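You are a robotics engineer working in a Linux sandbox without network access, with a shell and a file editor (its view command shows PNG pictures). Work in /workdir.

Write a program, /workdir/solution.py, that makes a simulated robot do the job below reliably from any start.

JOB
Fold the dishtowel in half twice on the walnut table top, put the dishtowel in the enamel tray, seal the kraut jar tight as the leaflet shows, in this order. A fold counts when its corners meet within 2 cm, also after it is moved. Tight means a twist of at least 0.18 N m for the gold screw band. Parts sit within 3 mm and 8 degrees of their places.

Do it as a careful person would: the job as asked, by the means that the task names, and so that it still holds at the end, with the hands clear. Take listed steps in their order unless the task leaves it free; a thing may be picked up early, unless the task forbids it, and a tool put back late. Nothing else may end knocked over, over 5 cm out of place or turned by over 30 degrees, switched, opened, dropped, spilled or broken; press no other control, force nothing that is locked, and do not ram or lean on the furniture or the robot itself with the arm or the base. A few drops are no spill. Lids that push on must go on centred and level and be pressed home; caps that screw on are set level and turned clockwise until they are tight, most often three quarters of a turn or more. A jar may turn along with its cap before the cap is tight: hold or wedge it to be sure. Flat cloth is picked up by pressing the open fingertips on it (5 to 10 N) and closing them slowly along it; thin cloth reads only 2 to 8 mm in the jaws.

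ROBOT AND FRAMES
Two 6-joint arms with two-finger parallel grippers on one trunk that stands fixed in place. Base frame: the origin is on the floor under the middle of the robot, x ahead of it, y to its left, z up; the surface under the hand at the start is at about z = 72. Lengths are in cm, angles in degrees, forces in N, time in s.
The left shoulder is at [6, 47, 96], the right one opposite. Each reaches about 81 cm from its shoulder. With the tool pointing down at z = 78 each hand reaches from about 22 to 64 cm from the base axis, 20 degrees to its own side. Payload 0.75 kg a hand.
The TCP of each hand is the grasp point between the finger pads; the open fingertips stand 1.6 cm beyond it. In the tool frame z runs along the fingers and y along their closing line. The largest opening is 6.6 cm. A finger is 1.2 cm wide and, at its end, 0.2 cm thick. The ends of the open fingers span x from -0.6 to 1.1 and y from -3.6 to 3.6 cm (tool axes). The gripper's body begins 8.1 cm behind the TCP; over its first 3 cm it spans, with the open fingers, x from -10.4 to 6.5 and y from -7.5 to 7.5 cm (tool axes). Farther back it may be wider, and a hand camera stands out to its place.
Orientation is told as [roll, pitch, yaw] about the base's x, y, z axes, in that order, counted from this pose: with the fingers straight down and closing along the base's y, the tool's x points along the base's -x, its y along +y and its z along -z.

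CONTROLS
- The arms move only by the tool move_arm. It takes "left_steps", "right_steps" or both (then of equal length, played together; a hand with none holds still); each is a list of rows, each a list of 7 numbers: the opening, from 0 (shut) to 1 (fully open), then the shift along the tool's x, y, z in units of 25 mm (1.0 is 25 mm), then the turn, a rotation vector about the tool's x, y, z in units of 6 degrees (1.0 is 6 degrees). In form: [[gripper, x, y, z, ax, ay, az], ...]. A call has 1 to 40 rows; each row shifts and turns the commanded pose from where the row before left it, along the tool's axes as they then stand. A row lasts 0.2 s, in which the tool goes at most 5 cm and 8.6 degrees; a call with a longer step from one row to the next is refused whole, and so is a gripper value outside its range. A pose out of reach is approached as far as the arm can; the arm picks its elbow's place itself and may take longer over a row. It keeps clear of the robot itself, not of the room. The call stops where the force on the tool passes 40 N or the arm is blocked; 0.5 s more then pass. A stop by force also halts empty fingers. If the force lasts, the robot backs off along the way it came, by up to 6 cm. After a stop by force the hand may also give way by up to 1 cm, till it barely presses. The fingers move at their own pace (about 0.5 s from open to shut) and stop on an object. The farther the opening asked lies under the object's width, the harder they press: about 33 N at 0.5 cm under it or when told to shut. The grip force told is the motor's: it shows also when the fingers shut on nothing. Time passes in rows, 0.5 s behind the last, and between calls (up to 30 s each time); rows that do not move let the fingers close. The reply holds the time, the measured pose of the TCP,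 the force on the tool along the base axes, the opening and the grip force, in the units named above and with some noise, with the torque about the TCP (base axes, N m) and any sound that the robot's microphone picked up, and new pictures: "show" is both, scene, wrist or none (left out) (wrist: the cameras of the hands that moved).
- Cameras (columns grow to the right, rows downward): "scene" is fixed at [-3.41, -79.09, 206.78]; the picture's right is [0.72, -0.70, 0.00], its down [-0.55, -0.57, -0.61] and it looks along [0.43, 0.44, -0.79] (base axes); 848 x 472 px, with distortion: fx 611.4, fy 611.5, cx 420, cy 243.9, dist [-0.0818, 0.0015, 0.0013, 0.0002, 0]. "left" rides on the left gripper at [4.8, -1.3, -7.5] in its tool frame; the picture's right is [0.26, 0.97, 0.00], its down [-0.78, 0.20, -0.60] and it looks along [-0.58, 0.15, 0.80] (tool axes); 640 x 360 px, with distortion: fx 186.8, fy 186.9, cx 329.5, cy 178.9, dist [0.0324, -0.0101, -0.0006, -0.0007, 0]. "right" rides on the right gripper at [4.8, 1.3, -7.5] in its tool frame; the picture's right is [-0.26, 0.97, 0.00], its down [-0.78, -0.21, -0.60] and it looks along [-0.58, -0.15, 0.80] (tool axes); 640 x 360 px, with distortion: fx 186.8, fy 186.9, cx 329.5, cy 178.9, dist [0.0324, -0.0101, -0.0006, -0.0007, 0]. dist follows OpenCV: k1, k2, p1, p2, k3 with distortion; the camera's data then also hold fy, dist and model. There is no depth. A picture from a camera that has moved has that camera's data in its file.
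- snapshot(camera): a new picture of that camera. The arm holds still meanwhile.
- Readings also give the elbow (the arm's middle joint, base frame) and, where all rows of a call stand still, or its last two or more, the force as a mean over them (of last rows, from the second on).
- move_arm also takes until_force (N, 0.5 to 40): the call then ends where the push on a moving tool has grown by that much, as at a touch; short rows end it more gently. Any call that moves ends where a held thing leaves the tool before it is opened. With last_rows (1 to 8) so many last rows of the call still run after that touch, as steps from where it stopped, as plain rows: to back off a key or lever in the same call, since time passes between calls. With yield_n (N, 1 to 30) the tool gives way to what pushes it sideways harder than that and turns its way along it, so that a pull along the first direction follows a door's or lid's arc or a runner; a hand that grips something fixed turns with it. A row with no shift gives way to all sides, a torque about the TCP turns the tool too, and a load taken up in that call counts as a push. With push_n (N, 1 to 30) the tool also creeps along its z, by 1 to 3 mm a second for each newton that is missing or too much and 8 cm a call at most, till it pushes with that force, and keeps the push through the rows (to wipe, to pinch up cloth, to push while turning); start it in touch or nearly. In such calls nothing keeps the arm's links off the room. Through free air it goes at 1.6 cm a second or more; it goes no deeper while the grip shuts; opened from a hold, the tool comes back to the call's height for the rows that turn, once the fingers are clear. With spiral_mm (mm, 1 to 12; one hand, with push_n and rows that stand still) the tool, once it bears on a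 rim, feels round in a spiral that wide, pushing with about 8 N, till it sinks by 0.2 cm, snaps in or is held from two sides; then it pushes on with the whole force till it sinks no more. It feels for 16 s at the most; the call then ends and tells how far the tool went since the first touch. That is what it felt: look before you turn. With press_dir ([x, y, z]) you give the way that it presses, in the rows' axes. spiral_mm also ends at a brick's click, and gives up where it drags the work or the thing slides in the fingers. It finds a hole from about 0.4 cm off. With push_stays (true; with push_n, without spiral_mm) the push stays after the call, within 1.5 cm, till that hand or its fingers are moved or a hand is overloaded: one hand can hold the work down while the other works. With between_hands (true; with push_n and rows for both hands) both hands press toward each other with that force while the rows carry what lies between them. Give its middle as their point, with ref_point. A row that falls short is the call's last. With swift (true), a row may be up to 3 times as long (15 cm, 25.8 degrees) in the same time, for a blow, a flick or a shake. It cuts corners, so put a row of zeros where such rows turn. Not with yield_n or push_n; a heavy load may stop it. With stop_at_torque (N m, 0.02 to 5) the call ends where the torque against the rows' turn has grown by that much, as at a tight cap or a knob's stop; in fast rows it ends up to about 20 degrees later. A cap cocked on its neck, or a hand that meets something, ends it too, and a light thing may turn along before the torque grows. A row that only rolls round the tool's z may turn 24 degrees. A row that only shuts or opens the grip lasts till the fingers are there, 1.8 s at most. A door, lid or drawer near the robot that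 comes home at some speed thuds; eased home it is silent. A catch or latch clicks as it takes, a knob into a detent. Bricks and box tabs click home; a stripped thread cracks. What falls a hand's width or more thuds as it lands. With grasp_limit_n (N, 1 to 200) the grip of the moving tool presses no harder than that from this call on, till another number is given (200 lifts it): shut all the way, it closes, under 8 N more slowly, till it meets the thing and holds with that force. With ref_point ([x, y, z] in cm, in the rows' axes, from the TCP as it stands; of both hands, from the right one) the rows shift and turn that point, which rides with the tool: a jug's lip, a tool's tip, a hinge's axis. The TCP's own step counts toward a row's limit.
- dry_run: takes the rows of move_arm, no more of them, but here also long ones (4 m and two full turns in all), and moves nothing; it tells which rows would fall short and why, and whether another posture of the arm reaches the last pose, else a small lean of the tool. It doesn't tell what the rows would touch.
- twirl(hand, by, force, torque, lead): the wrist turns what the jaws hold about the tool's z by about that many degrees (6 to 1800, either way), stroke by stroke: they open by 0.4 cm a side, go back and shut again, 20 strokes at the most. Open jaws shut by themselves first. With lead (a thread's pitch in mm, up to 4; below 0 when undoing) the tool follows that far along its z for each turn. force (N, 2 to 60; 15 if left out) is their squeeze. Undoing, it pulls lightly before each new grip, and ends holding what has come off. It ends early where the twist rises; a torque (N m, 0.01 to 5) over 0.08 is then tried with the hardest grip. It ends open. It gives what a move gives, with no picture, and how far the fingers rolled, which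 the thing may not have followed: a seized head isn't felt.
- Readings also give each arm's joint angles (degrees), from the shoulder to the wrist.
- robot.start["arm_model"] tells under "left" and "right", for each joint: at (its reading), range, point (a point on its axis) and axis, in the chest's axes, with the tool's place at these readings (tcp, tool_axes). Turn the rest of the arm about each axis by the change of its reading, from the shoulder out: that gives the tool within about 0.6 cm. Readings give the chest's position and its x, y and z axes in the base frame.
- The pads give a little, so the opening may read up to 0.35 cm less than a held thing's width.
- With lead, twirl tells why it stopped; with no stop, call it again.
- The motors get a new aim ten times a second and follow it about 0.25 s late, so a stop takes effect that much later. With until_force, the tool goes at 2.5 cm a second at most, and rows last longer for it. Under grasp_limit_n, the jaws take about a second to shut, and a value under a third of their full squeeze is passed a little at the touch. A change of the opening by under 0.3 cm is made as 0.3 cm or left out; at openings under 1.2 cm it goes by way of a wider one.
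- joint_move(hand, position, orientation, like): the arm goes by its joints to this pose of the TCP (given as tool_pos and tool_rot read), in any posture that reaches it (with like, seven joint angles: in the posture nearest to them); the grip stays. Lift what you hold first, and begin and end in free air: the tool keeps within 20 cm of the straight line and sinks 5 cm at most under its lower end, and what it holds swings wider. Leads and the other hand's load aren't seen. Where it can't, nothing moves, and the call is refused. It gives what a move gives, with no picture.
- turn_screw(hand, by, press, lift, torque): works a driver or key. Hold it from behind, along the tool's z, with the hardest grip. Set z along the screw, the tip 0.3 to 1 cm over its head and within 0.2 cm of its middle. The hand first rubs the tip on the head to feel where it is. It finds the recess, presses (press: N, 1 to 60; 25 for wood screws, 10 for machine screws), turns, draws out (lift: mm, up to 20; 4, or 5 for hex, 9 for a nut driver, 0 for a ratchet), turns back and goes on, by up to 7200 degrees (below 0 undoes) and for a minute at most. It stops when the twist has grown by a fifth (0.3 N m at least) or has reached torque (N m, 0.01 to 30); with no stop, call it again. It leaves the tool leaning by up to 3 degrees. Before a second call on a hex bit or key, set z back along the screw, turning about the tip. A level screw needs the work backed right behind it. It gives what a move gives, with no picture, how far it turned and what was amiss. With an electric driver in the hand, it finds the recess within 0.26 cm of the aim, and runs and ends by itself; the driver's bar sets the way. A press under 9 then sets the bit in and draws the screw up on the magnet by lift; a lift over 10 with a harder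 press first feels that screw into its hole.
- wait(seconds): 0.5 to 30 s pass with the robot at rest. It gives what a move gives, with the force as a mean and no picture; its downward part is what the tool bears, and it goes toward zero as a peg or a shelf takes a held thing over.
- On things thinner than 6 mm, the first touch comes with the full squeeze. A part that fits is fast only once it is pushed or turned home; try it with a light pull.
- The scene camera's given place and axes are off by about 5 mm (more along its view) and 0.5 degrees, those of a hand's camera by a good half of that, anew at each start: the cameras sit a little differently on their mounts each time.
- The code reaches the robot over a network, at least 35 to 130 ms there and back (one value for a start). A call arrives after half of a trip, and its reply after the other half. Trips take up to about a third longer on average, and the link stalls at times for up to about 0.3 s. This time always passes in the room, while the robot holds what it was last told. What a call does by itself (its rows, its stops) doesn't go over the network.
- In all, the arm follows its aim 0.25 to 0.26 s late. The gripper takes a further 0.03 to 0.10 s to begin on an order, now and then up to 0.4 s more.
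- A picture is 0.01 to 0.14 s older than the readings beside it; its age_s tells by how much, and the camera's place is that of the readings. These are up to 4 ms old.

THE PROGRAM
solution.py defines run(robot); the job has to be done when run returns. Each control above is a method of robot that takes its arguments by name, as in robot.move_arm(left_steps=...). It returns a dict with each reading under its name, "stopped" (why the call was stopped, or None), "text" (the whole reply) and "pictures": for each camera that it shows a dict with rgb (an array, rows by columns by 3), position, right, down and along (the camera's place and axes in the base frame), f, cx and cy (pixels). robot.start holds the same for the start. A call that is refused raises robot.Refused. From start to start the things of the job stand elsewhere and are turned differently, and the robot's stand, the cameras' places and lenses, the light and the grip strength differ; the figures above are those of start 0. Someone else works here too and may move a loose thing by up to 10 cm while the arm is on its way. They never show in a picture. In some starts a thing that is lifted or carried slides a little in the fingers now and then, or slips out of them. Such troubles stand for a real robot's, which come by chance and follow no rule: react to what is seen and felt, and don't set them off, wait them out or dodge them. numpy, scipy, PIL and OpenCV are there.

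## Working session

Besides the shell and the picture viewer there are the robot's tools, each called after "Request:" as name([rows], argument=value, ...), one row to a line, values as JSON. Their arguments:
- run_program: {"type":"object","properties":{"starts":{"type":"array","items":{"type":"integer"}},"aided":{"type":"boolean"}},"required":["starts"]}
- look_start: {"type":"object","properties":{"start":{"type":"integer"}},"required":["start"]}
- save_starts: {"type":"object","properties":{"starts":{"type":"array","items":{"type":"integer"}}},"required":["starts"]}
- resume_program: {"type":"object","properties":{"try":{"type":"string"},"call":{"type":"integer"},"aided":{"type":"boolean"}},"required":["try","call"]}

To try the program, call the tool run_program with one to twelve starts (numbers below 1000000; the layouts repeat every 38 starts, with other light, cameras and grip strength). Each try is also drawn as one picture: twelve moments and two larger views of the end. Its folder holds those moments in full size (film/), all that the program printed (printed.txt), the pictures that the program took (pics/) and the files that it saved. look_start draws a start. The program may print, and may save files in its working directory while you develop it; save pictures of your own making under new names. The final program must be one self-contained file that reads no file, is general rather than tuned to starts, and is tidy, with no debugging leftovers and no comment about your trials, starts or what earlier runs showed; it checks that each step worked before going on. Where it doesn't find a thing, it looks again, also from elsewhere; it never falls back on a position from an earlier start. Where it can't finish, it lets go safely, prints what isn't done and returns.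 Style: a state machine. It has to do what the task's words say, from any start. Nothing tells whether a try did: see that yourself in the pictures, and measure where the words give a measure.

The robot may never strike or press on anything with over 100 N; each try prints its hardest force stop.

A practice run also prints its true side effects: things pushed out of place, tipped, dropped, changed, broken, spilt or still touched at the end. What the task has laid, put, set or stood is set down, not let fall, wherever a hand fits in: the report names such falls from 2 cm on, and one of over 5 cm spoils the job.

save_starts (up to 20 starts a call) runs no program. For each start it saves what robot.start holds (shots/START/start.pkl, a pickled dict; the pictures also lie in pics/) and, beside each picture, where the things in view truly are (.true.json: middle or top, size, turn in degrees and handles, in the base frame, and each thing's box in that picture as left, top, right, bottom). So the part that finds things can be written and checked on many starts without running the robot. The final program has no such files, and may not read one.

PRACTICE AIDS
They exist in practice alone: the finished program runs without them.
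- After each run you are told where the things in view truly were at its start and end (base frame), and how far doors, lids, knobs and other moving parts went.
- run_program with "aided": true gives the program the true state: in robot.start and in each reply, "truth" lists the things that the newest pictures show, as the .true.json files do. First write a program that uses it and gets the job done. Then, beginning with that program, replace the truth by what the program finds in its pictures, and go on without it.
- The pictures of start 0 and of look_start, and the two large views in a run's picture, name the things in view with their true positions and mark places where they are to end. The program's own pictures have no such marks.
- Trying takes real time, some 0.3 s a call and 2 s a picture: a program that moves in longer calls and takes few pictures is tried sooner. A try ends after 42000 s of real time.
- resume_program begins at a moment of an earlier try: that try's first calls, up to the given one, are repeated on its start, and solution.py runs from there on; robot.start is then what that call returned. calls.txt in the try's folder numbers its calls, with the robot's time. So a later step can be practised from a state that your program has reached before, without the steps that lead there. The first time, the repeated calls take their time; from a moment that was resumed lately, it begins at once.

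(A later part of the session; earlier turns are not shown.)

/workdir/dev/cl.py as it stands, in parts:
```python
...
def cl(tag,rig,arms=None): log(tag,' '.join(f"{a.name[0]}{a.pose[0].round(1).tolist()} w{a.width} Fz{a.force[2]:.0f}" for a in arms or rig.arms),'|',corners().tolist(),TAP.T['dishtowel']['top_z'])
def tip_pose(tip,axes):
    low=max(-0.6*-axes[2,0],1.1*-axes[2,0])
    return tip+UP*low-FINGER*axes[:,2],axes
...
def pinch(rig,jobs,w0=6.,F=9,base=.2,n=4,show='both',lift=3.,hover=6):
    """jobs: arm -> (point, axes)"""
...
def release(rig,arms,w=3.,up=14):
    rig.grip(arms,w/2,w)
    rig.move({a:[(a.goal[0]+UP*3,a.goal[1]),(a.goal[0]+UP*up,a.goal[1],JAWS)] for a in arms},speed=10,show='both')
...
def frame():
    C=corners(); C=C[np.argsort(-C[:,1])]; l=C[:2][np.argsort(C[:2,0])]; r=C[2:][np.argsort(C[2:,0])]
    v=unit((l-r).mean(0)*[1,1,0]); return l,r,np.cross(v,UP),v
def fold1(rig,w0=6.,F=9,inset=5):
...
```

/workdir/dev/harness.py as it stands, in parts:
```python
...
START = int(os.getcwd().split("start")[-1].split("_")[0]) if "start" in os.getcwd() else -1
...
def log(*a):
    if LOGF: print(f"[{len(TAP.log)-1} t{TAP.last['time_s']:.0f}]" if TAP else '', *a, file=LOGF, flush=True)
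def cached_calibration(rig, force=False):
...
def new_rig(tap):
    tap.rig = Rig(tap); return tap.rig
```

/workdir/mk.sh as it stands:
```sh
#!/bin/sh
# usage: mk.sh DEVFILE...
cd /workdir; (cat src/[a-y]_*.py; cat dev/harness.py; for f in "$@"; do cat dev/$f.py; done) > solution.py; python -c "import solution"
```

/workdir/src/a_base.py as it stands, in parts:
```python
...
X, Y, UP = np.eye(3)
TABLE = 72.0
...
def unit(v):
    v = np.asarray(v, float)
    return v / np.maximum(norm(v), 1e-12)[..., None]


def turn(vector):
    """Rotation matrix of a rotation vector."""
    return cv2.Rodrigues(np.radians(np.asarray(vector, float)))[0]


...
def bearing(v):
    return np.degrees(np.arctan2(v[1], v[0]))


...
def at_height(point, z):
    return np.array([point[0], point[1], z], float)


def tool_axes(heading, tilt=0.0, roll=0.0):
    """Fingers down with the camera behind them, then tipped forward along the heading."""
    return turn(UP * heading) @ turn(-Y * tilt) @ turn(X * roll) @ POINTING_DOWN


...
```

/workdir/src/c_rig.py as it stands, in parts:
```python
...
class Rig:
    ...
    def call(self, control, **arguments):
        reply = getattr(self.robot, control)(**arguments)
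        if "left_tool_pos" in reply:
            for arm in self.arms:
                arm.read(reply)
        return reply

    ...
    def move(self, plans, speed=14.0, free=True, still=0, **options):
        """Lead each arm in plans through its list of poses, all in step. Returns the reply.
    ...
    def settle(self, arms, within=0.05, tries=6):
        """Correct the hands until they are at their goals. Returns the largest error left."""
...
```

Request:
run_program(starts=[3,4,5,6,8,10,13,14], aided=true)

```text
start 3: the program ran to its end; ended at 68 s after 27 calls; force stops 0; side effects: none; picture: runs/017_start3/film.png
truly, at the start (base frame, cm): dishtowel middle [45.9, -0.1, 72.1], its own corners [[30.7, 20.8, 72.1], [30.7, -19.4, 72.1], [60.5, -20.4, 72.1], [60.4, 19.9, 72.1]], 100% lying open; walnut table top top [59.0, 2.0, 72.0], turned -90.0 degrees; enamel tray top [50.7, -34.0, 72.4], turned -96.0 degrees; kraut jar middle [51.0, 30.5, 77.7], turned 166.0 degrees; stoneware pickle weight middle [61.9, 26.5, 73.0], turned 3.0 degrees; orange jar gasket middle [57.7, 45.5, 74.4], turned -96.0 degrees; white airlock lid middle [37.8, 30.6, 73.0], turned 128.0 degrees; black rubber bung middle [65.6, 43.7, 72.9], turned 84.0 degrees; clear airlock chamber middle [51.9, 51.9, 74.5], turned 129.0 degrees; green airlock bell middle [69.7, 31.0, 73.5], turned -70.0 degrees; gold screw band middle [33.9, 46.8, 72.9], turned -153.0 degrees; red airlock cap middle [29.0, 31.0, 72.8], turned -39.0 degrees; airlock parts board middle [51.7, 46.2, 73.5], turned -96.0 degrees; enamel tray middle [50.7, -34.0, 73.2], turned -96.0 degrees
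truly, at the end (base frame, cm): dishtowel middle [38.1, -0.2, 72.8], its own corners [[47.2, -0.2, 72.1], [47.9, -0.9, 72.1], [48.8, 8.8, 72.5], [45.5, 6.0, 72.1]], 32% lying open; walnut table top top [59.0, 2.0, 72.0], turned -90.0 degrees; enamel tray top [50.7, -34.0, 72.4], turned -96.0 degrees; kraut jar middle [51.0, 30.5, 77.7], turned 166.0 degrees; stoneware pickle weight middle [61.9, 26.5, 73.0], turned 3.0 degrees; orange jar gasket middle [57.7, 45.5, 74.4], turned -96.0 degrees; white airlock lid middle [37.8, 30.6, 73.0], turned 128.0 degrees; black rubber bung middle [65.6, 43.7, 72.9], turned 84.0 degrees; clear airlock chamber middle [51.9, 51.9, 74.5], turned 129.0 degrees; green airlock bell middle [69.7, 31.0, 73.5], turned -70.0 degrees; gold screw band middle [33.9, 46.8, 72.9], turned -153.0 degrees; red airlock cap middle [29.0, 31.0, 72.8], turned -39.0 degrees; enamel tray middle [50.7, -34.0, 73.2], turned -96.0 degrees; airlock parts board middle [51.7, 46.2, 73.5], turned -96.0 degrees

start 4: the program ran to its end; ended at 79 s after 31 calls; force stops 0; side effects: none; picture: runs/017_start4/film.png
truly, at the start (base frame, cm): dishtowel middle [45.9, -0.1, 72.1], its own corners [[30.7, 20.8, 72.1], [30.7, -19.4, 72.1], [60.5, -20.4, 72.1], [60.4, 19.9, 72.1]], 100% lying open; walnut table top top [59.0, 2.0, 72.0], turned -90.0 degrees; enamel tray top [53.2, -38.2, 72.4], turned -89.0 degrees; kraut jar middle [56.6, 25.5, 77.7], turned -81.0 degrees; stoneware pickle weight middle [52.5, 33.8, 73.0], turned -3.0 degrees; orange jar gasket middle [54.8, 43.5, 74.4], turned -103.0 degrees; white airlock lid middle [45.5, 31.3, 73.0], turned -146.0 degrees; black rubber bung middle [62.1, 48.4, 72.9], turned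 -80.0 degrees; clear airlock chamber middle [25.9, 31.7, 74.5], turned 35.0 degrees; green airlock bell middle [66.7, 26.1, 73.5], turned 24.0 degrees; gold screw band middle [35.3, 25.6, 72.9], turned -27.0 degrees; red airlock cap middle [34.6, 40.8, 72.8], turned 49.0 degrees; airlock parts board middle [49.0, 44.8, 73.5], turned -103.0 degrees
truly, at the end (base frame, cm): dishtowel middle [37.7, 0.2, 72.7], its own corners [[46.4, 0.8, 72.1], [49.2, 0.2, 73.2], [47.9, 8.4, 72.1], [45.1, 8.0, 72.1]], 31% lying open; walnut table top top [59.0, 2.0, 72.0], turned -90.0 degrees; enamel tray top [53.2, -38.2, 72.4], turned -89.0 degrees; kraut jar middle [56.6, 25.5, 77.7], turned -81.0 degrees; stoneware pickle weight middle [52.5, 33.8, 73.0], turned -3.0 degrees; orange jar gasket middle [54.8, 43.5, 74.4], turned -103.0 degrees; white airlock lid middle [45.5, 31.3, 73.0], turned -146.0 degrees; black rubber bung middle [62.1, 48.4, 72.9], turned -80.0 degrees; clear airlock chamber middle [25.9, 31.7, 74.5], turned 35.0 degrees; green airlock bell middle [66.7, 26.1, 73.5], turned 24.0 degrees; gold screw band middle [35.3, 25.6, 72.9], turned -27.0 degrees; red airlock cap middle [34.6, 40.8, 72.8], turned 49.0 degrees; airlock parts board middle [49.0, 44.8, 73.5], turned -103.0 degrees; enamel tray middle [53.2, -38.2, 73.2], turned -89.0 degrees

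start 5: the program ran to its end; ended at 43 s after 18 calls; force stops 0; side effects: none; picture: runs/017_start5/film.png
truly, at the start (base frame, cm): dishtowel middle [44.2, -0.2, 72.1], its own corners [[28.0, 20.0, 72.1], [29.8, -20.1, 72.1], [59.5, -19.8, 72.1], [57.7, 20.4, 72.1]], 100% lying open; walnut table top top [59.0, 2.0, 72.0], turned -90.0 degrees; kraut jar middle [52.9, 33.0, 77.7], turned -90.0 degrees; stoneware pickle weight middle [45.3, 54.7, 73.0], turned -55.0 degrees; orange jar gasket middle [56.5, 43.0, 74.4], turned -90.0 degrees; white airlock lid middle [66.5, 47.4, 73.0], turned -114.0 degrees; black rubber bung middle [51.9, 49.0, 72.9], turned -23.0 degrees; clear airlock chamber middle [37.5, 26.7, 74.5], turned 41.0 degrees; green airlock bell middle [72.1, 30.7, 73.5], turned 37.0 degrees; gold screw band middle [28.6, 36.0, 72.9], turned 167.0 degrees; red airlock cap middle [40.9, 24.5, 72.8], turned 122.0 degrees; airlock parts board middle [50.5, 43.0, 73.5], turned -90.0 degrees; kraut jar leaflet middle [75.6, -0.2, 85.3], turned -83.0 degrees
truly, at the end (base frame, cm): dishtowel middle [35.1, -0.6, 72.3], its own corners [[40.6, 20.5, 72.1], [41.7, -19.7, 72.1], [42.6, -20.7, 72.3], [41.0, 19.4, 72.2]], 52% lying open; walnut table top top [59.0, 2.0, 72.0], turned -90.0 degrees; enamel tray top [56.0, -38.0, 72.4], turned -95.0 degrees; kraut jar middle [52.9, 33.0, 77.7], turned -90.0 degrees; stoneware pickle weight middle [45.3, 54.7, 73.0], turned -55.0 degrees; orange jar gasket middle [56.5, 43.0, 74.4], turned -90.0 degrees; white airlock lid middle [66.5, 47.4, 73.0], turned -114.0 degrees; black rubber bung middle [51.9, 49.0, 72.9], turned -23.0 degrees; clear airlock chamber middle [37.5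, 26.7, 74.5], turned 41.0 degrees; green airlock bell middle [72.1, 30.7, 73.5], turned 37.0 degrees; gold screw band middle [28.6, 36.0, 72.9], turned 167.0 degrees; red airlock cap middle [40.9, 24.5, 72.8], turned 122.0 degrees; airlock parts board middle [50.5, 43.0, 73.5], turned -90.0 degrees; enamel tray middle [56.0, -38.0, 73.2], turned -95.0 degrees

start 6: the program ran to its end; ended at 66 s after 30 calls; force stops 0; side effects: none; picture: runs/017_start6/film.png
truly, at the start (base frame, cm): dishtowel middle [46.9, -5.9, 72.1], its own corners [[30.7, 14.3, 72.1], [32.5, -25.8, 72.1], [62.2, -25.6, 72.1], [60.4, 14.6, 72.1]], 100% lying open; walnut table top top [59.0, -3.0, 72.0], turned -90.0 degrees; enamel tray top [43.9, -43.5, 72.4], turned -79.0 degrees; kraut jar middle [60.3, 21.4, 77.7], turned -77.0 degrees; stoneware pickle weight middle [38.5, 21.3, 73.0], turned -180.0 degrees; orange jar gasket middle [56.0, 38.3, 74.4], turned -87.0 degrees; white airlock lid middle [49.0, 20.5, 73.0], turned -34.0 degrees; black rubber bung middle [44.9, 28.9, 72.9], turned 150.0 degrees; clear airlock chamber middle [33.4, 28.0, 74.5], turned -162.0 degrees; green airlock bell middle [51.1, 46.0, 73.5], turned 124.0 degrees; gold screw band middle [31.7, 35.8, 72.9], turned 151.0 degrees; red airlock cap middle [64.4, 34.2, 72.8], turned 137.0 degrees; airlock parts board middle [50.0, 38.0, 73.5], turned -87.0 degrees
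truly, at the end (base frame, cm): dishtowel middle [42.7, -4.6, 73.0], its own corners [[33.8, -8.0, 72.1], [33.0, -10.6, 73.1], [32.7, -12.6, 72.2], [37.1, -8.2, 72.1]], 27% lying open; walnut table top top [59.0, -3.0, 72.0], turned -90.0 degrees; enamel tray top [43.9, -43.5, 72.4], turned -79.0 degrees; kraut jar middle [60.3, 21.4, 77.7], turned -77.0 degrees; stoneware pickle weight middle [38.5, 21.3, 73.0], turned -180.0 degrees; orange jar gasket middle [56.0, 38.3, 74.4], turned -87.0 degrees; white airlock lid middle [49.0, 20.5, 73.0], turned -34.0 degrees; black rubber bung middle [44.9, 28.9, 72.9], turned 150.0 degrees; clear airlock chamber middle [33.4, 28.0, 74.5], turned -162.0 degrees; green airlock bell middle [51.1, 46.0, 73.5], turned 124.0 degrees; gold screw band middle [31.7, 35.8, 72.9], turned 151.0 degrees; red airlock cap middle [64.4, 34.2, 72.8], turned 137.0 degrees; enamel tray middle [43.9, -43.5, 73.2], turned -79.0 degrees; airlock parts board middle [50.0, 38.0, 73.5], turned -87.0 degrees

start 8: the program ran to its end; ended at 45 s after 19 calls; force stops 0; side effects: none; picture: runs/017_start8/film.png
truly, at the start (base frame, cm): dishtowel middle [49.3, -11.0, 72.1], its own corners [[34.2, 10.0, 72.1], [34.0, -30.2, 72.1], [63.7, -31.4, 72.1], [63.9, 8.9, 72.1]], 100% lying open; walnut table top top [59.0, -8.0, 72.0], turned -90.0 degrees; enamel tray top [54.5, -47.2, 72.4], turned -83.0 degrees; kraut jar middle [61.6, 20.3, 77.7], turned -163.0 degrees; stoneware pickle weight middle [46.2, 12.3, 73.0], turned 179.0 degrees; orange jar gasket middle [55.8, 32.6, 74.4], turned -105.0 degrees; white airlock lid middle [42.7, 21.4, 73.0], turned 8.0 degrees; black rubber bung middle [63.4, 37.8, 72.9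], turned -95.0 degrees; clear airlock chamber middle [50.7, 22.5, 74.5], turned -55.0 degrees; green airlock bell middle [37.1, 28.3, 73.5], turned 4.0 degrees; gold screw band middle [31.1, 16.8, 72.9], turned 168.0 degrees; red airlock cap middle [28.7, 33.8, 72.8], turned 116.0 degrees; airlock parts board middle [50.0, 34.1, 73.5], turned -105.0 degrees
truly, at the end (base frame, cm): dishtowel middle [37.8, -9.5, 72.4], its own corners [[37.4, 9.7, 72.1], [44.5, -28.4, 72.1], [44.6, -29.6, 72.3], [44.9, 10.0, 72.1]], 51% lying open; walnut table top top [59.0, -8.0, 72.0], turned -90.0 degrees; enamel tray top [54.5, -47.2, 72.4], turned -83.0 degrees; kraut jar middle [61.6, 20.3, 77.7], turned -163.0 degrees; stoneware pickle weight middle [46.2, 12.3, 73.0], turned 179.0 degrees; black rubber bung middle [63.4, 37.8, 72.9], turned -95.0 degrees; clear airlock chamber middle [50.7, 22.5, 74.5], turned -55.0 degrees; green airlock bell middle [37.1, 28.3, 73.5], turned 4.0 degrees; gold screw band middle [31.1, 16.8, 72.9], turned 168.0 degrees; red airlock cap middle [28.7, 33.8, 72.8], turned 116.0 degrees; airlock parts board middle [50.0, 34.1, 73.5], turned -105.0 degrees; enamel tray middle [54.5, -47.2, 73.2], turned -83.0 degrees

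start 10: the program ran to its end; ended at 74 s after 29 calls; force stops 0; side effects: none; picture: runs/017_start10/film.png
truly, at the start (base frame, cm): dishtowel middle [45.9, -10.1, 72.1], its own corners [[30.7, 10.8, 72.1], [30.7, -29.4, 72.1], [60.5, -30.4, 72.1], [60.4, 9.9, 72.1]], 100% lying open; walnut table top top [59.0, -8.0, 72.0], turned -90.0 degrees; enamel tray top [50.4, -49.0, 72.4], turned -66.0 degrees; kraut jar middle [44.1, 16.7, 77.7], turned -30.0 degrees; stoneware pickle weight middle [53.8, 22.5, 73.0], turned 139.0 degrees; orange jar gasket middle [59.9, 33.3, 74.4], turned -89.0 degrees; white airlock lid middle [26.7, 32.0, 73.0], turned 91.0 degrees; black rubber bung middle [58.6, 40.2, 72.9], turned 90.0 degrees; clear airlock chamber middle [39.6, 26.2, 74.5], turned -128.0 degrees; green airlock bell middle [62.0, 44.8, 73.5], turned 84.0 degrees; gold screw band middle [31.3, 17.8, 72.9], turned 173.0 degrees; red airlock cap middle [35.8, 36.4, 72.8], turned -174.0 degrees; airlock parts board middle [53.9, 33.2, 73.5], turned -89.0 degrees
truly, at the end (base frame, cm): dishtowel middle [37.5, -4.3, 72.7], its own corners [[50.0, -7.0, 72.1], [48.6, -6.1, 72.1], [46.7, -12.1, 72.1], [46.4, -11.5, 72.3]], 29% lying open; walnut table top top [59.0, -8.0, 72.0], turned -90.0 degrees; enamel tray top [50.4, -49.0, 72.4], turned -66.0 degrees; kraut jar middle [44.1, 16.7, 77.7], turned -30.0 degrees; stoneware pickle weight middle [53.8, 22.5, 73.0], turned 139.0 degrees; orange jar gasket middle [59.9, 33.3, 74.4], turned -89.0 degrees; white airlock lid middle [26.7, 32.0, 73.0], turned 91.0 degrees; black rubber bung middle [58.6, 40.2, 72.9], turned 90.0 degrees; clear airlock chamber middle [39.6, 26.2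, 74.5], turned -128.0 degrees; green airlock bell middle [62.0, 44.8, 73.5], turned 84.0 degrees; gold screw band middle [31.3, 17.8, 72.9], turned 173.0 degrees; red airlock cap middle [35.8, 36.4, 72.8], turned -174.0 degrees; airlock parts board middle [53.9, 33.2, 73.5], turned -89.0 degrees; enamel tray middle [50.4, -49.0, 73.2], turned -66.0 degrees

start 13: the program ran to its end; ended at 61 s after 25 calls; force stops 0; side effects: none; picture: runs/017_start13/film.png
truly, at the start (base frame, cm): dishtowel middle [41.0, -5.1, 72.1], its own corners [[25.7, 15.8, 72.1], [25.8, -24.4, 72.1], [55.5, -25.4, 72.1], [55.4, 14.9, 72.1]], 100% lying open; walnut table top top [54.0, -3.0, 72.0], turned -90.0 degrees; kraut jar middle [50.3, 21.0, 77.7], turned -96.0 degrees; stoneware pickle weight middle [53.9, 29.7, 73.0], turned -98.0 degrees; orange jar gasket middle [62.3, 44.4, 74.4], turned -69.0 degrees; white airlock lid middle [38.5, 21.5, 73.0], turned -90.0 degrees; black rubber bung middle [42.5, 16.4, 72.9], turned 11.0 degrees; clear airlock chamber middle [36.3, 45.3, 74.5], turned -61.0 degrees; green airlock bell middle [23.6, 38.3, 73.5], turned -63.0 degrees; gold screw band middle [28.8, 21.1, 72.9], turned -162.0 degrees; red airlock cap middle [37.4, 34.6, 72.8], turned -117.0 degrees; airlock parts board middle [56.7, 42.3, 73.5], turned -69.0 degrees
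truly, at the end (base frame, cm): dishtowel middle [36.3, -10.1, 72.6], its own corners [[25.9, -15.6, 72.1], [25.4, -14.7, 72.2], [26.1, -18.4, 72.1], [28.7, -16.9, 72.2]], 30% lying open; walnut table top top [54.0, -3.0, 72.0], turned -90.0 degrees; enamel tray top [46.4, -44.2, 72.4], turned -101.0 degrees; kraut jar middle [50.3, 21.0, 77.7], turned -96.0 degrees; stoneware pickle weight middle [53.9, 29.7, 73.0], turned -98.0 degrees; orange jar gasket middle [62.3, 44.4, 74.4], turned -69.0 degrees; white airlock lid middle [38.5, 21.5, 73.0], turned -90.0 degrees; black rubber bung middle [42.5, 16.4, 72.9], turned 11.0 degrees; clear airlock chamber middle [36.3, 45.3, 74.5], turned -61.0 degrees; green airlock bell middle [23.6, 38.3, 73.5], turned -63.0 degrees; gold screw band middle [28.8, 21.1, 72.9], turned -162.0 degrees; red airlock cap middle [37.4, 34.6, 72.8], turned -117.0 degrees; enamel tray middle [46.4, -44.2, 73.2], turned -101.0 degrees; airlock parts board middle [56.7, 42.3, 73.5], turned -69.0 degrees

start 14: the program ran to its end; ended at 46 s after 19 calls; force stops 0; side effects: none; picture: runs/017_start14/film.png
truly, at the start (base frame, cm): dishtowel middle [47.4, -1.5, 72.1], its own corners [[32.1, 19.4, 72.1], [32.1, -20.8, 72.1], [61.8, -21.8, 72.1], [61.8, 18.4, 72.1]], 100% lying open; walnut table top top [59.0, 2.0, 72.0], turned -90.0 degrees; enamel tray top [54.0, -38.2, 72.4], turned -117.0 degrees; kraut jar middle [50.1, 29.1, 77.7], turned -71.0 degrees; stoneware pickle weight middle [67.7, 33.8, 73.0], turned -110.0 degrees; orange jar gasket middle [56.5, 43.0, 74.4], turned -90.0 degrees; white airlock lid middle [60.8, 32.5, 73.0], turned 98.0 degrees; black rubber bung middle [62.9, 40.4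, 72.9], turned -159.0 degrees; clear airlock chamber middle [26.3, 29.6, 74.5], turned 118.0 degrees; green airlock bell middle [36.7, 33.7, 73.5], turned 156.0 degrees; gold screw band middle [55.5, 55.7, 72.9], turned -122.0 degrees; red airlock cap middle [37.7, 24.5, 72.8], turned -49.0 degrees; airlock parts board middle [50.5, 43.0, 73.5], turned -90.0 degrees
truly, at the end (base frame, cm): dishtowel middle [36.4, -1.4, 72.2], its own corners [[43.1, 19.4, 72.1], [42.5, -20.7, 72.1], [42.9, -21.8, 72.3], [43.5, 18.3, 72.2]], 54% lying open; walnut table top top [59.0, 2.0, 72.0], turned -90.0 degrees; enamel tray top [54.0, -38.2, 72.4], turned -117.0 degrees; kraut jar middle [50.1, 29.1, 77.7], turned -71.0 degrees; stoneware pickle weight middle [67.7, 33.8, 73.0], turned -110.0 degrees; orange jar gasket middle [56.5, 43.0, 74.4], turned -90.0 degrees; white airlock lid middle [60.8, 32.5, 73.0], turned 98.0 degrees; black rubber bung middle [62.9, 40.4, 72.9], turned -159.0 degrees; clear airlock chamber middle [26.3, 29.6, 74.5], turned 118.0 degrees; green airlock bell middle [36.7, 33.7, 73.5], turned 156.0 degrees; gold screw band middle [55.5, 55.7, 72.9], turned -122.0 degrees; red airlock cap middle [37.7, 24.5, 72.8], turned -49.0 degrees; airlock parts board middle [50.5, 43.0, 73.5], turned -90.0 degrees; enamel tray middle [54.0, -38.2, 73.2], turned -117.0 degrees
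```

```bash
cd /workdir && for s in 3 8 13 4 6 10 5 14; do echo == $s; sed -n '/end1/,$p' runs/017_start$s/log.txt | grep -v -e press -e laid | sed -e 's/, /,/g' -e 's/ l\[[^]]*\]//' -e 's/ r\[[^]]*\]//' -e 's/ Fz[-0-9]*//g' | cut -c1-190; done
```

```text
== 3
[13 t30] end1 w6.56 w6.58 | [[41.6,21.1,72.1],[41.7,-19.1,72.1],[42.1,-20.2,72.3],[41.9,19.9,72.2]] 73.9
[13 t30] [40.2 41.3  1.2  1.2 39.  40.1]
[13 t30] fold2 S left [30.13  0.38 72.17] [40.13  0.42 72.17] [True,True]
[19 t44]    STOP stopped in row 3 (left hand): the held thing left the tool; the commanded pose is now the measured one
[20 t46] lift w0.34 w0.91 | [[40.8,17.2,72.1],[41.2,-16.5,72.1],[41.6,-17.2,72.3],[41.4,15.4,72.2]] 78.4
[20 t46] carry 90 [-1.  0.  0.] [30.  2.  0.] 15
[21 t48] up w0.91 w0.34 | [[39.9,7.2,72.1],[40.7,-5.5,72.1],[41.8,-6.1,72.3],[41.1,5.4,72.1]] 89.0
[22 t54] high w0.88 w0.3 | [[48.2,0.3,72.1],[50.1,0.7,72.1],[51.7,7.1,72.3],[49.2,6.4,74.2]] 93.0
[26 t63] end2 w6.56 w6.58 | [[47.2,-0.2,72.1],[47.9,-0.9,72.1],[48.8,8.8,72.5],[45.5,6.0,72.1]] 75.6
[26 t63] [1.  9.1 9.7 6.4 7.3 4.3]
== 8
[13 t30] end1 w6.58 w6.6 | [[37.4,9.7,72.1],[44.5,-28.4,72.1],[44.6,-29.6,72.3],[44.9,10.0,72.1]] 74.0
[13 t30] [38.8 40.   1.2  7.5 38.4 39.6]
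[13 t30] fold2 S right [ 31.19 -10.6   72.15] [41.16 -9.72 72.15] [False,True]
[14 t35]    SHORT left hand  row 22 (row 22: joint 2 at its end (1 is at the shoulder); short by 0.3 cm and 0.0 degrees)
[15 t36]    SHORT left hand  row 3 (row 3: joint 2 at its end (1 is at the shoulder); short by 2.5 cm and 2.0 degrees)
[16 t37]    SHORT left hand  row 3 (row 3: joint 2 at its end (1 is at the shoulder); short by 1.0 cm and 0.0 degrees)
[18 t40]    SHORT left hand  row 2 (row 2: joint 2 at its end (1 is at the shoulder); short by 1.1 cm and 1.0 degrees)
[18 t40] lift w0.0 w0.0 | [[37.4,9.7,72.1],[44.5,-28.4,72.1],[44.6,-29.6,72.3],[44.9,10.0,72.1]] 74.0
== 13
[12 t25] end1 w6.57 w6.59 | [[40.4,16.0,72.1],[40.6,-23.9,72.1],[41.2,-25.2,72.2],[40.9,14.9,72.2]] 73.8
[12 t25] [39.9 41.2  1.4  1.2 38.8 40.1]
[12 t25] fold2 S right [29.08 -4.62 72.15] [39.08 -4.56 72.15] [True,True]
[18 t40] lift w0.34 w0.36 | [[40.5,12.3,72.1],[39.8,-21.1,72.1],[41.3,-21.5,72.1],[41.7,10.0,72.1]] 78.5
[18 t40] carry -90 [1. 0. 0.] [ 44. -10.   0.] 0
[19 t42] up w0.34 w0.36 | [[40.2,3.0,72.1],[40.0,-11.1,72.1],[42.3,-11.2,72.1],[41.1,0.8,72.1]] 89.1
[20 t47] high w0.32 w0.36 | [[22.4,-15.5,72.4],[22.0,-14.5,72.8],[21.6,-17.7,73.6],[23.5,-16.8,74.7]] 93.8
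[24 t56] end2 w6.59 w6.57 | [[25.9,-15.6,72.1],[25.4,-14.7,72.2],[26.1,-18.4,72.1],[28.7,-16.9,72.2]] 74.9
[24 t56] [1.  2.8 3.8 3.1 4.  3. ]
== 4
[13 t30] end1 w6.59 w6.55 | [[40.6,21.4,72.1],[41.9,-18.8,72.1],[42.1,-20.2,72.2],[41.7,19.9,72.3]] 74.0
[13 t30] [40.2 41.6  1.4  1.9 38.7 40.1]
[13 t30] fold2 G left [29.88  0.33 72.17] [39.88  0.54 72.17] [True,True]
[20 t46] lift w0.32 w0.99 | [[40.1,18.5,72.1],[41.3,-16.1,72.1],[42.0,-17.0,72.3],[41.7,16.3,72.1]] 77.8
[23 t50]    SHORT left hand  row 2 (row 2: the arm would meet the other arm; short by 0.8 cm and 0.0 degrees)
[24 t52] regrip w0.87 w0.32 | [[40.1,18.3,72.1],[41.3,-15.9,72.1],[42.0,-16.7,72.3],[41.7,16.0,72.1]] 77.8
[24 t52] carry 90 [-1.  0.  0.] [30.  2.  0.] 15
[25 t54] up w0.86 w0.32 | [[38.4,8.3,72.1],[39.2,-6.1,72.1],[40.4,-6.8,72.3],[39.8,5.8,72.1]] 89.0
[26 t60] high w0.82 w0.3 | [[46.8,-0.4,72.1],[50.6,-0.3,72.1],[51.7,6.0,72.1],[50.2,5.8,73.5]] 93.6
[30 t74] end2 w6.59 w6.59 | [[46.4,0.8,72.1],[49.2,0.2,73.2],[47.9,8.4,72.1],[45.1,8.0,72.1]] 75.9
[30 t74] [2.9 7.7 8.3 7.3 8.8 2.8]
== 6
[12 t24] end1 w6.6 w6.6 | [[41.2,15.1,72.1],[43.3,-25.1,72.1],[43.7,-26.1,72.3],[41.9,13.7,72.2]] 73.9
[12 t24] [40.3 41.3  1.1  1.6 38.8 39.8]
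[12 t24] fold2 G right [30.84 -6.17 72.17] [40.83 -5.68 72.17] [True,True]
[18 t37]    STOP stopped in row 3 (right hand): the held thing left the tool; the commanded pose is now the measured one
[19 t39] lift w0.23 w0.93 | [[40.6,11.7,72.1],[42.9,-22.1,72.1],[43.4,-22.6,72.3],[40.7,10.1,72.3]] 78.6
[22 t42]    SHORT right hand row 2 (row 2: the arm would meet the other arm; short by 0.8 cm and 0.0 degrees)
[23 t44] regrip w0.23 w0.3 | [[40.7,11.6,72.1],[43.0,-21.0,72.1],[43.9,-20.8,72.2],[40.7,10.0,72.3]] 78.6
[23 t44] carry -90 [1. 0. 0.] [50. -6.  0.] 0
[24 t46]    SHORT left hand  row 5 (row 5: the arm would meet the other arm; short by 1.2 cm and 0.0 degrees)
[24 t46] up w0.23 w0.3 | [[38.2,6.2,72.1],[39.8,-16.5,72.1],[40.7,-16.3,72.3],[38.7,4.6,72.3]] 87.1
[25 t52] high w0.23 w0.3 | [[30.9,-7.0,73.5],[28.6,-6.4,74.3],[25.8,-7.4,74.9],[30.9,-8.0,75.9]] 96.4
[29 t61] end2 w6.6 w6.6 | [[33.8,-8.0,72.1],[33.0,-10.6,73.1],[32.7,-12.6,72.2],[37.1,-8.2,72.1]] 77.3
[29 t61] [2.7 4.7 2.  3.3 4.8 6.2]
== 10
[13 t30] end1 w6.59 w6.59 | [[41.5,11.0,72.1],[41.9,-29.1,72.1],[42.1,-30.5,72.2],[42.0,9.7,72.2]] 73.9
[13 t30] [40.1 41.5  1.4  1.4 38.8 40.2]
[13 t30] fold2 G right [30.18 -9.8  72.15] [40.18 -9.74 72.15] [False,True]
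[18 t48] lift w0.3 w0.96 | [[40.5,7.8,72.1],[40.9,-26.5,72.1],[41.6,-27.1,72.3],[41.2,6.2,72.3]] 78.1
[21 t51]    SHORT right hand row 3 (row 3: the arm would meet the other arm; short by 0.8 cm and 0.0 degrees)
[22 t53] regrip w0.3 w0.85 | [[40.7,7.4,72.1],[40.9,-26.0,72.1],[41.7,-26.6,72.3],[41.4,5.5,72.2]] 78.1
[22 t53] carry -90 [-1. -0. -0.] [30. -6.  0.] 15
[23 t55]    SHORT left hand  row 5 (row 5: the arm would meet the other arm; short by 1.1 cm and 0.0 degrees)
[23 t55] up w0.3 w0.85 | [[40.0,0.9,72.1],[40.9,-19.7,72.1],[41.8,-20.3,72.3],[40.7,-1.1,72.1]] 86.4
[24 t60] high w0.3 w0.81 | [[53.7,-5.1,73.8],[52.4,-4.9,74.4],[52.1,-10.2,75.3],[52.9,-8.4,76.7]] 96.4
[28 t69] end2 w6.59 w6.59 | [[50.0,-7.0,72.1],[48.6,-6.1,72.1],[46.7,-12.1,72.1],[46.4,-11.5,72.3]] 75.6
[28 t69] [1.7 6.1 6.3 5.8 5.8 0.7]
== 5
[12 t28] end1 w6.6 w6.58 | [[40.6,20.5,72.1],[41.7,-19.7,72.1],[42.6,-20.7,72.3],[41.0,19.4,72.2]] 75.6
[12 t28] [40.2 41.2  1.3  1.2 39.1 40.1]
[12 t28] fold2 Q left [29.78 -0.52 72.17] [39.78 -0.18 72.17] [True,True]
[14 t33]    SHORT right hand row 1 (row 1: the arm would meet the other arm; short by 0.4 cm and 0.0 degrees)
[17 t39] lift w0.0 | [[40.6,20.5,72.1],[41.7,-19.7,72.1],[42.6,-20.7,72.3],[41.0,19.4,72.2]] 75.6
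== 14
[13 t30] end1 w6.59 w6.59 | [[43.1,19.4,72.1],[42.5,-20.7,72.1],[42.9,-21.8,72.3],[43.5,18.3,72.2]] 73.8
[13 t30] [40.1 41.2  1.2  1.2 39.  40.1]
[13 t30] fold2 Q left [31.3  -1.02 72.17] [41.3  -1.17 72.17] [True,False]
[15 t36]    SHORT right hand row 1 (row 1: the arm would meet the other arm; short by 0.9 cm and 1.0 degrees)
[18 t42] lift w0.0 | [[43.1,19.4,72.1],[42.5,-20.7,72.1],[42.9,-21.8,72.3],[43.5,18.3,72.2]] 73.8
```

```bash
cd /workdir
cat > dev/pl.py <<'E'
def plough(rig,jobs,inset,t=.3,F=9,gap=1.,n=7,tmax=22,lift=5.,show='wrist',share=0.):
    """jobs: arm -> (edge point, inward direction, axes)"""
    w0=min(6.5,inset+gap)
    def way(a,w,up=0.,push=0.):
        p,d,A=jobs[a]; th=np.degrees(np.arcsin(min(t/max(w,1e-3),np.sin(np.radians(tmax)))))
        mid=at_height(p,TABLE+up)+d*(inset-share*(w0-w)-w/2*np.cos(np.radians(th)))+UP*w/2*np.sin(np.radians(th))
        return (*tip_pose(mid,turn(np.cross(d,UP)*th)@A),w,-UP*push)
    rig.move({a:[way(a,w0,max(5,min(a.goal[0][2]-TABLE-2,12))),way(a,w0,1.8)] for a in jobs},still=1)
    rig.settle(list(jobs),.15,2)
    rig.move({a:[way(a,w0),way(a,w0,0,F)] for a in jobs},speed=4,free=False,still=1,show=show)
    ws=list(np.linspace(w0,0,n+1)[1:])
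    for k in range(3):
        rig.move({a:[way(a,w,0,F) for w in ws] for a in jobs},speed=4,free=False,still=3)
        if not rig.stopped: break
        ws=[w for w in ws if w<min(a.width for a in jobs)] or [0]
    rig.move({a:[way(a,0),way(a,0,lift)] for a in jobs},speed=6,free=False,show=show); cl('plough',rig,jobs)
    return way
E
cat > dev/x7.py <<'E'
def experiment(tap):
    rig=new_rig(tap); cached_calibration(rig); L,R=rig.arms; rig.call('snapshot',camera='scene')
    kind,tests={3:('x',[(3,.3),(4.5,.3)]),4:('x',[(2,.3),(3,.3)]),5:('y',[(3,.3),(4.5,.3)]),6:('y',[(2,.3),(3,.3)]),10:('d',[(3,.3),(5,.3)]),13:('d',[(4,.3),(2.5,.3)]),14:('x',[(4,.15),(4,.45)]),8:('f',[(18,0),(28,0)])}[START]
    if fold1(rig) is None: return
    l,r,u,v=frame(); hd=bearing(u)
    for inset,t in tests:
        l,r,_,_=frame(); jobs={}
        for a,c,s in((L,l,1),(R,r,-1)):
            c=u*(c@u).max()+v*s*(c@v*s).max()
            if kind=='x': jobs[a]=(c-v*s*2.5,-u,tool_axes(hd-90*s,10))
            if kind=='y': jobs[a]=(c-u*2.5,-v*s,tool_axes(hd,10))
            if kind=='d': jobs[a]=(c-(u+v*s)*.35,-unit(u+v*s),tool_axes(hd-45*s,10))
            if kind=='f': jobs[a]=(c-v*s*2.5-u*4.5,tool_axes(hd-90*s,25))
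        log('test',kind,inset,t)
        if kind=='f':
            pinch(rig,jobs,6,inset,base=.4,lift=6); rig.move({a:[(a.goal[0]-UP*5.3,a.goal[1])] for a in jobs},speed=5,free=False)
        else:
            way=plough(rig,jobs,inset,t); rig.move({a:[way(a,0,.7)] for a in jobs},speed=5,free=False)
        release(rig,rig.arms,w=5,up=7); cl('after',rig)
E
./mk.sh cl pl x7
```

```text
(no output)
```

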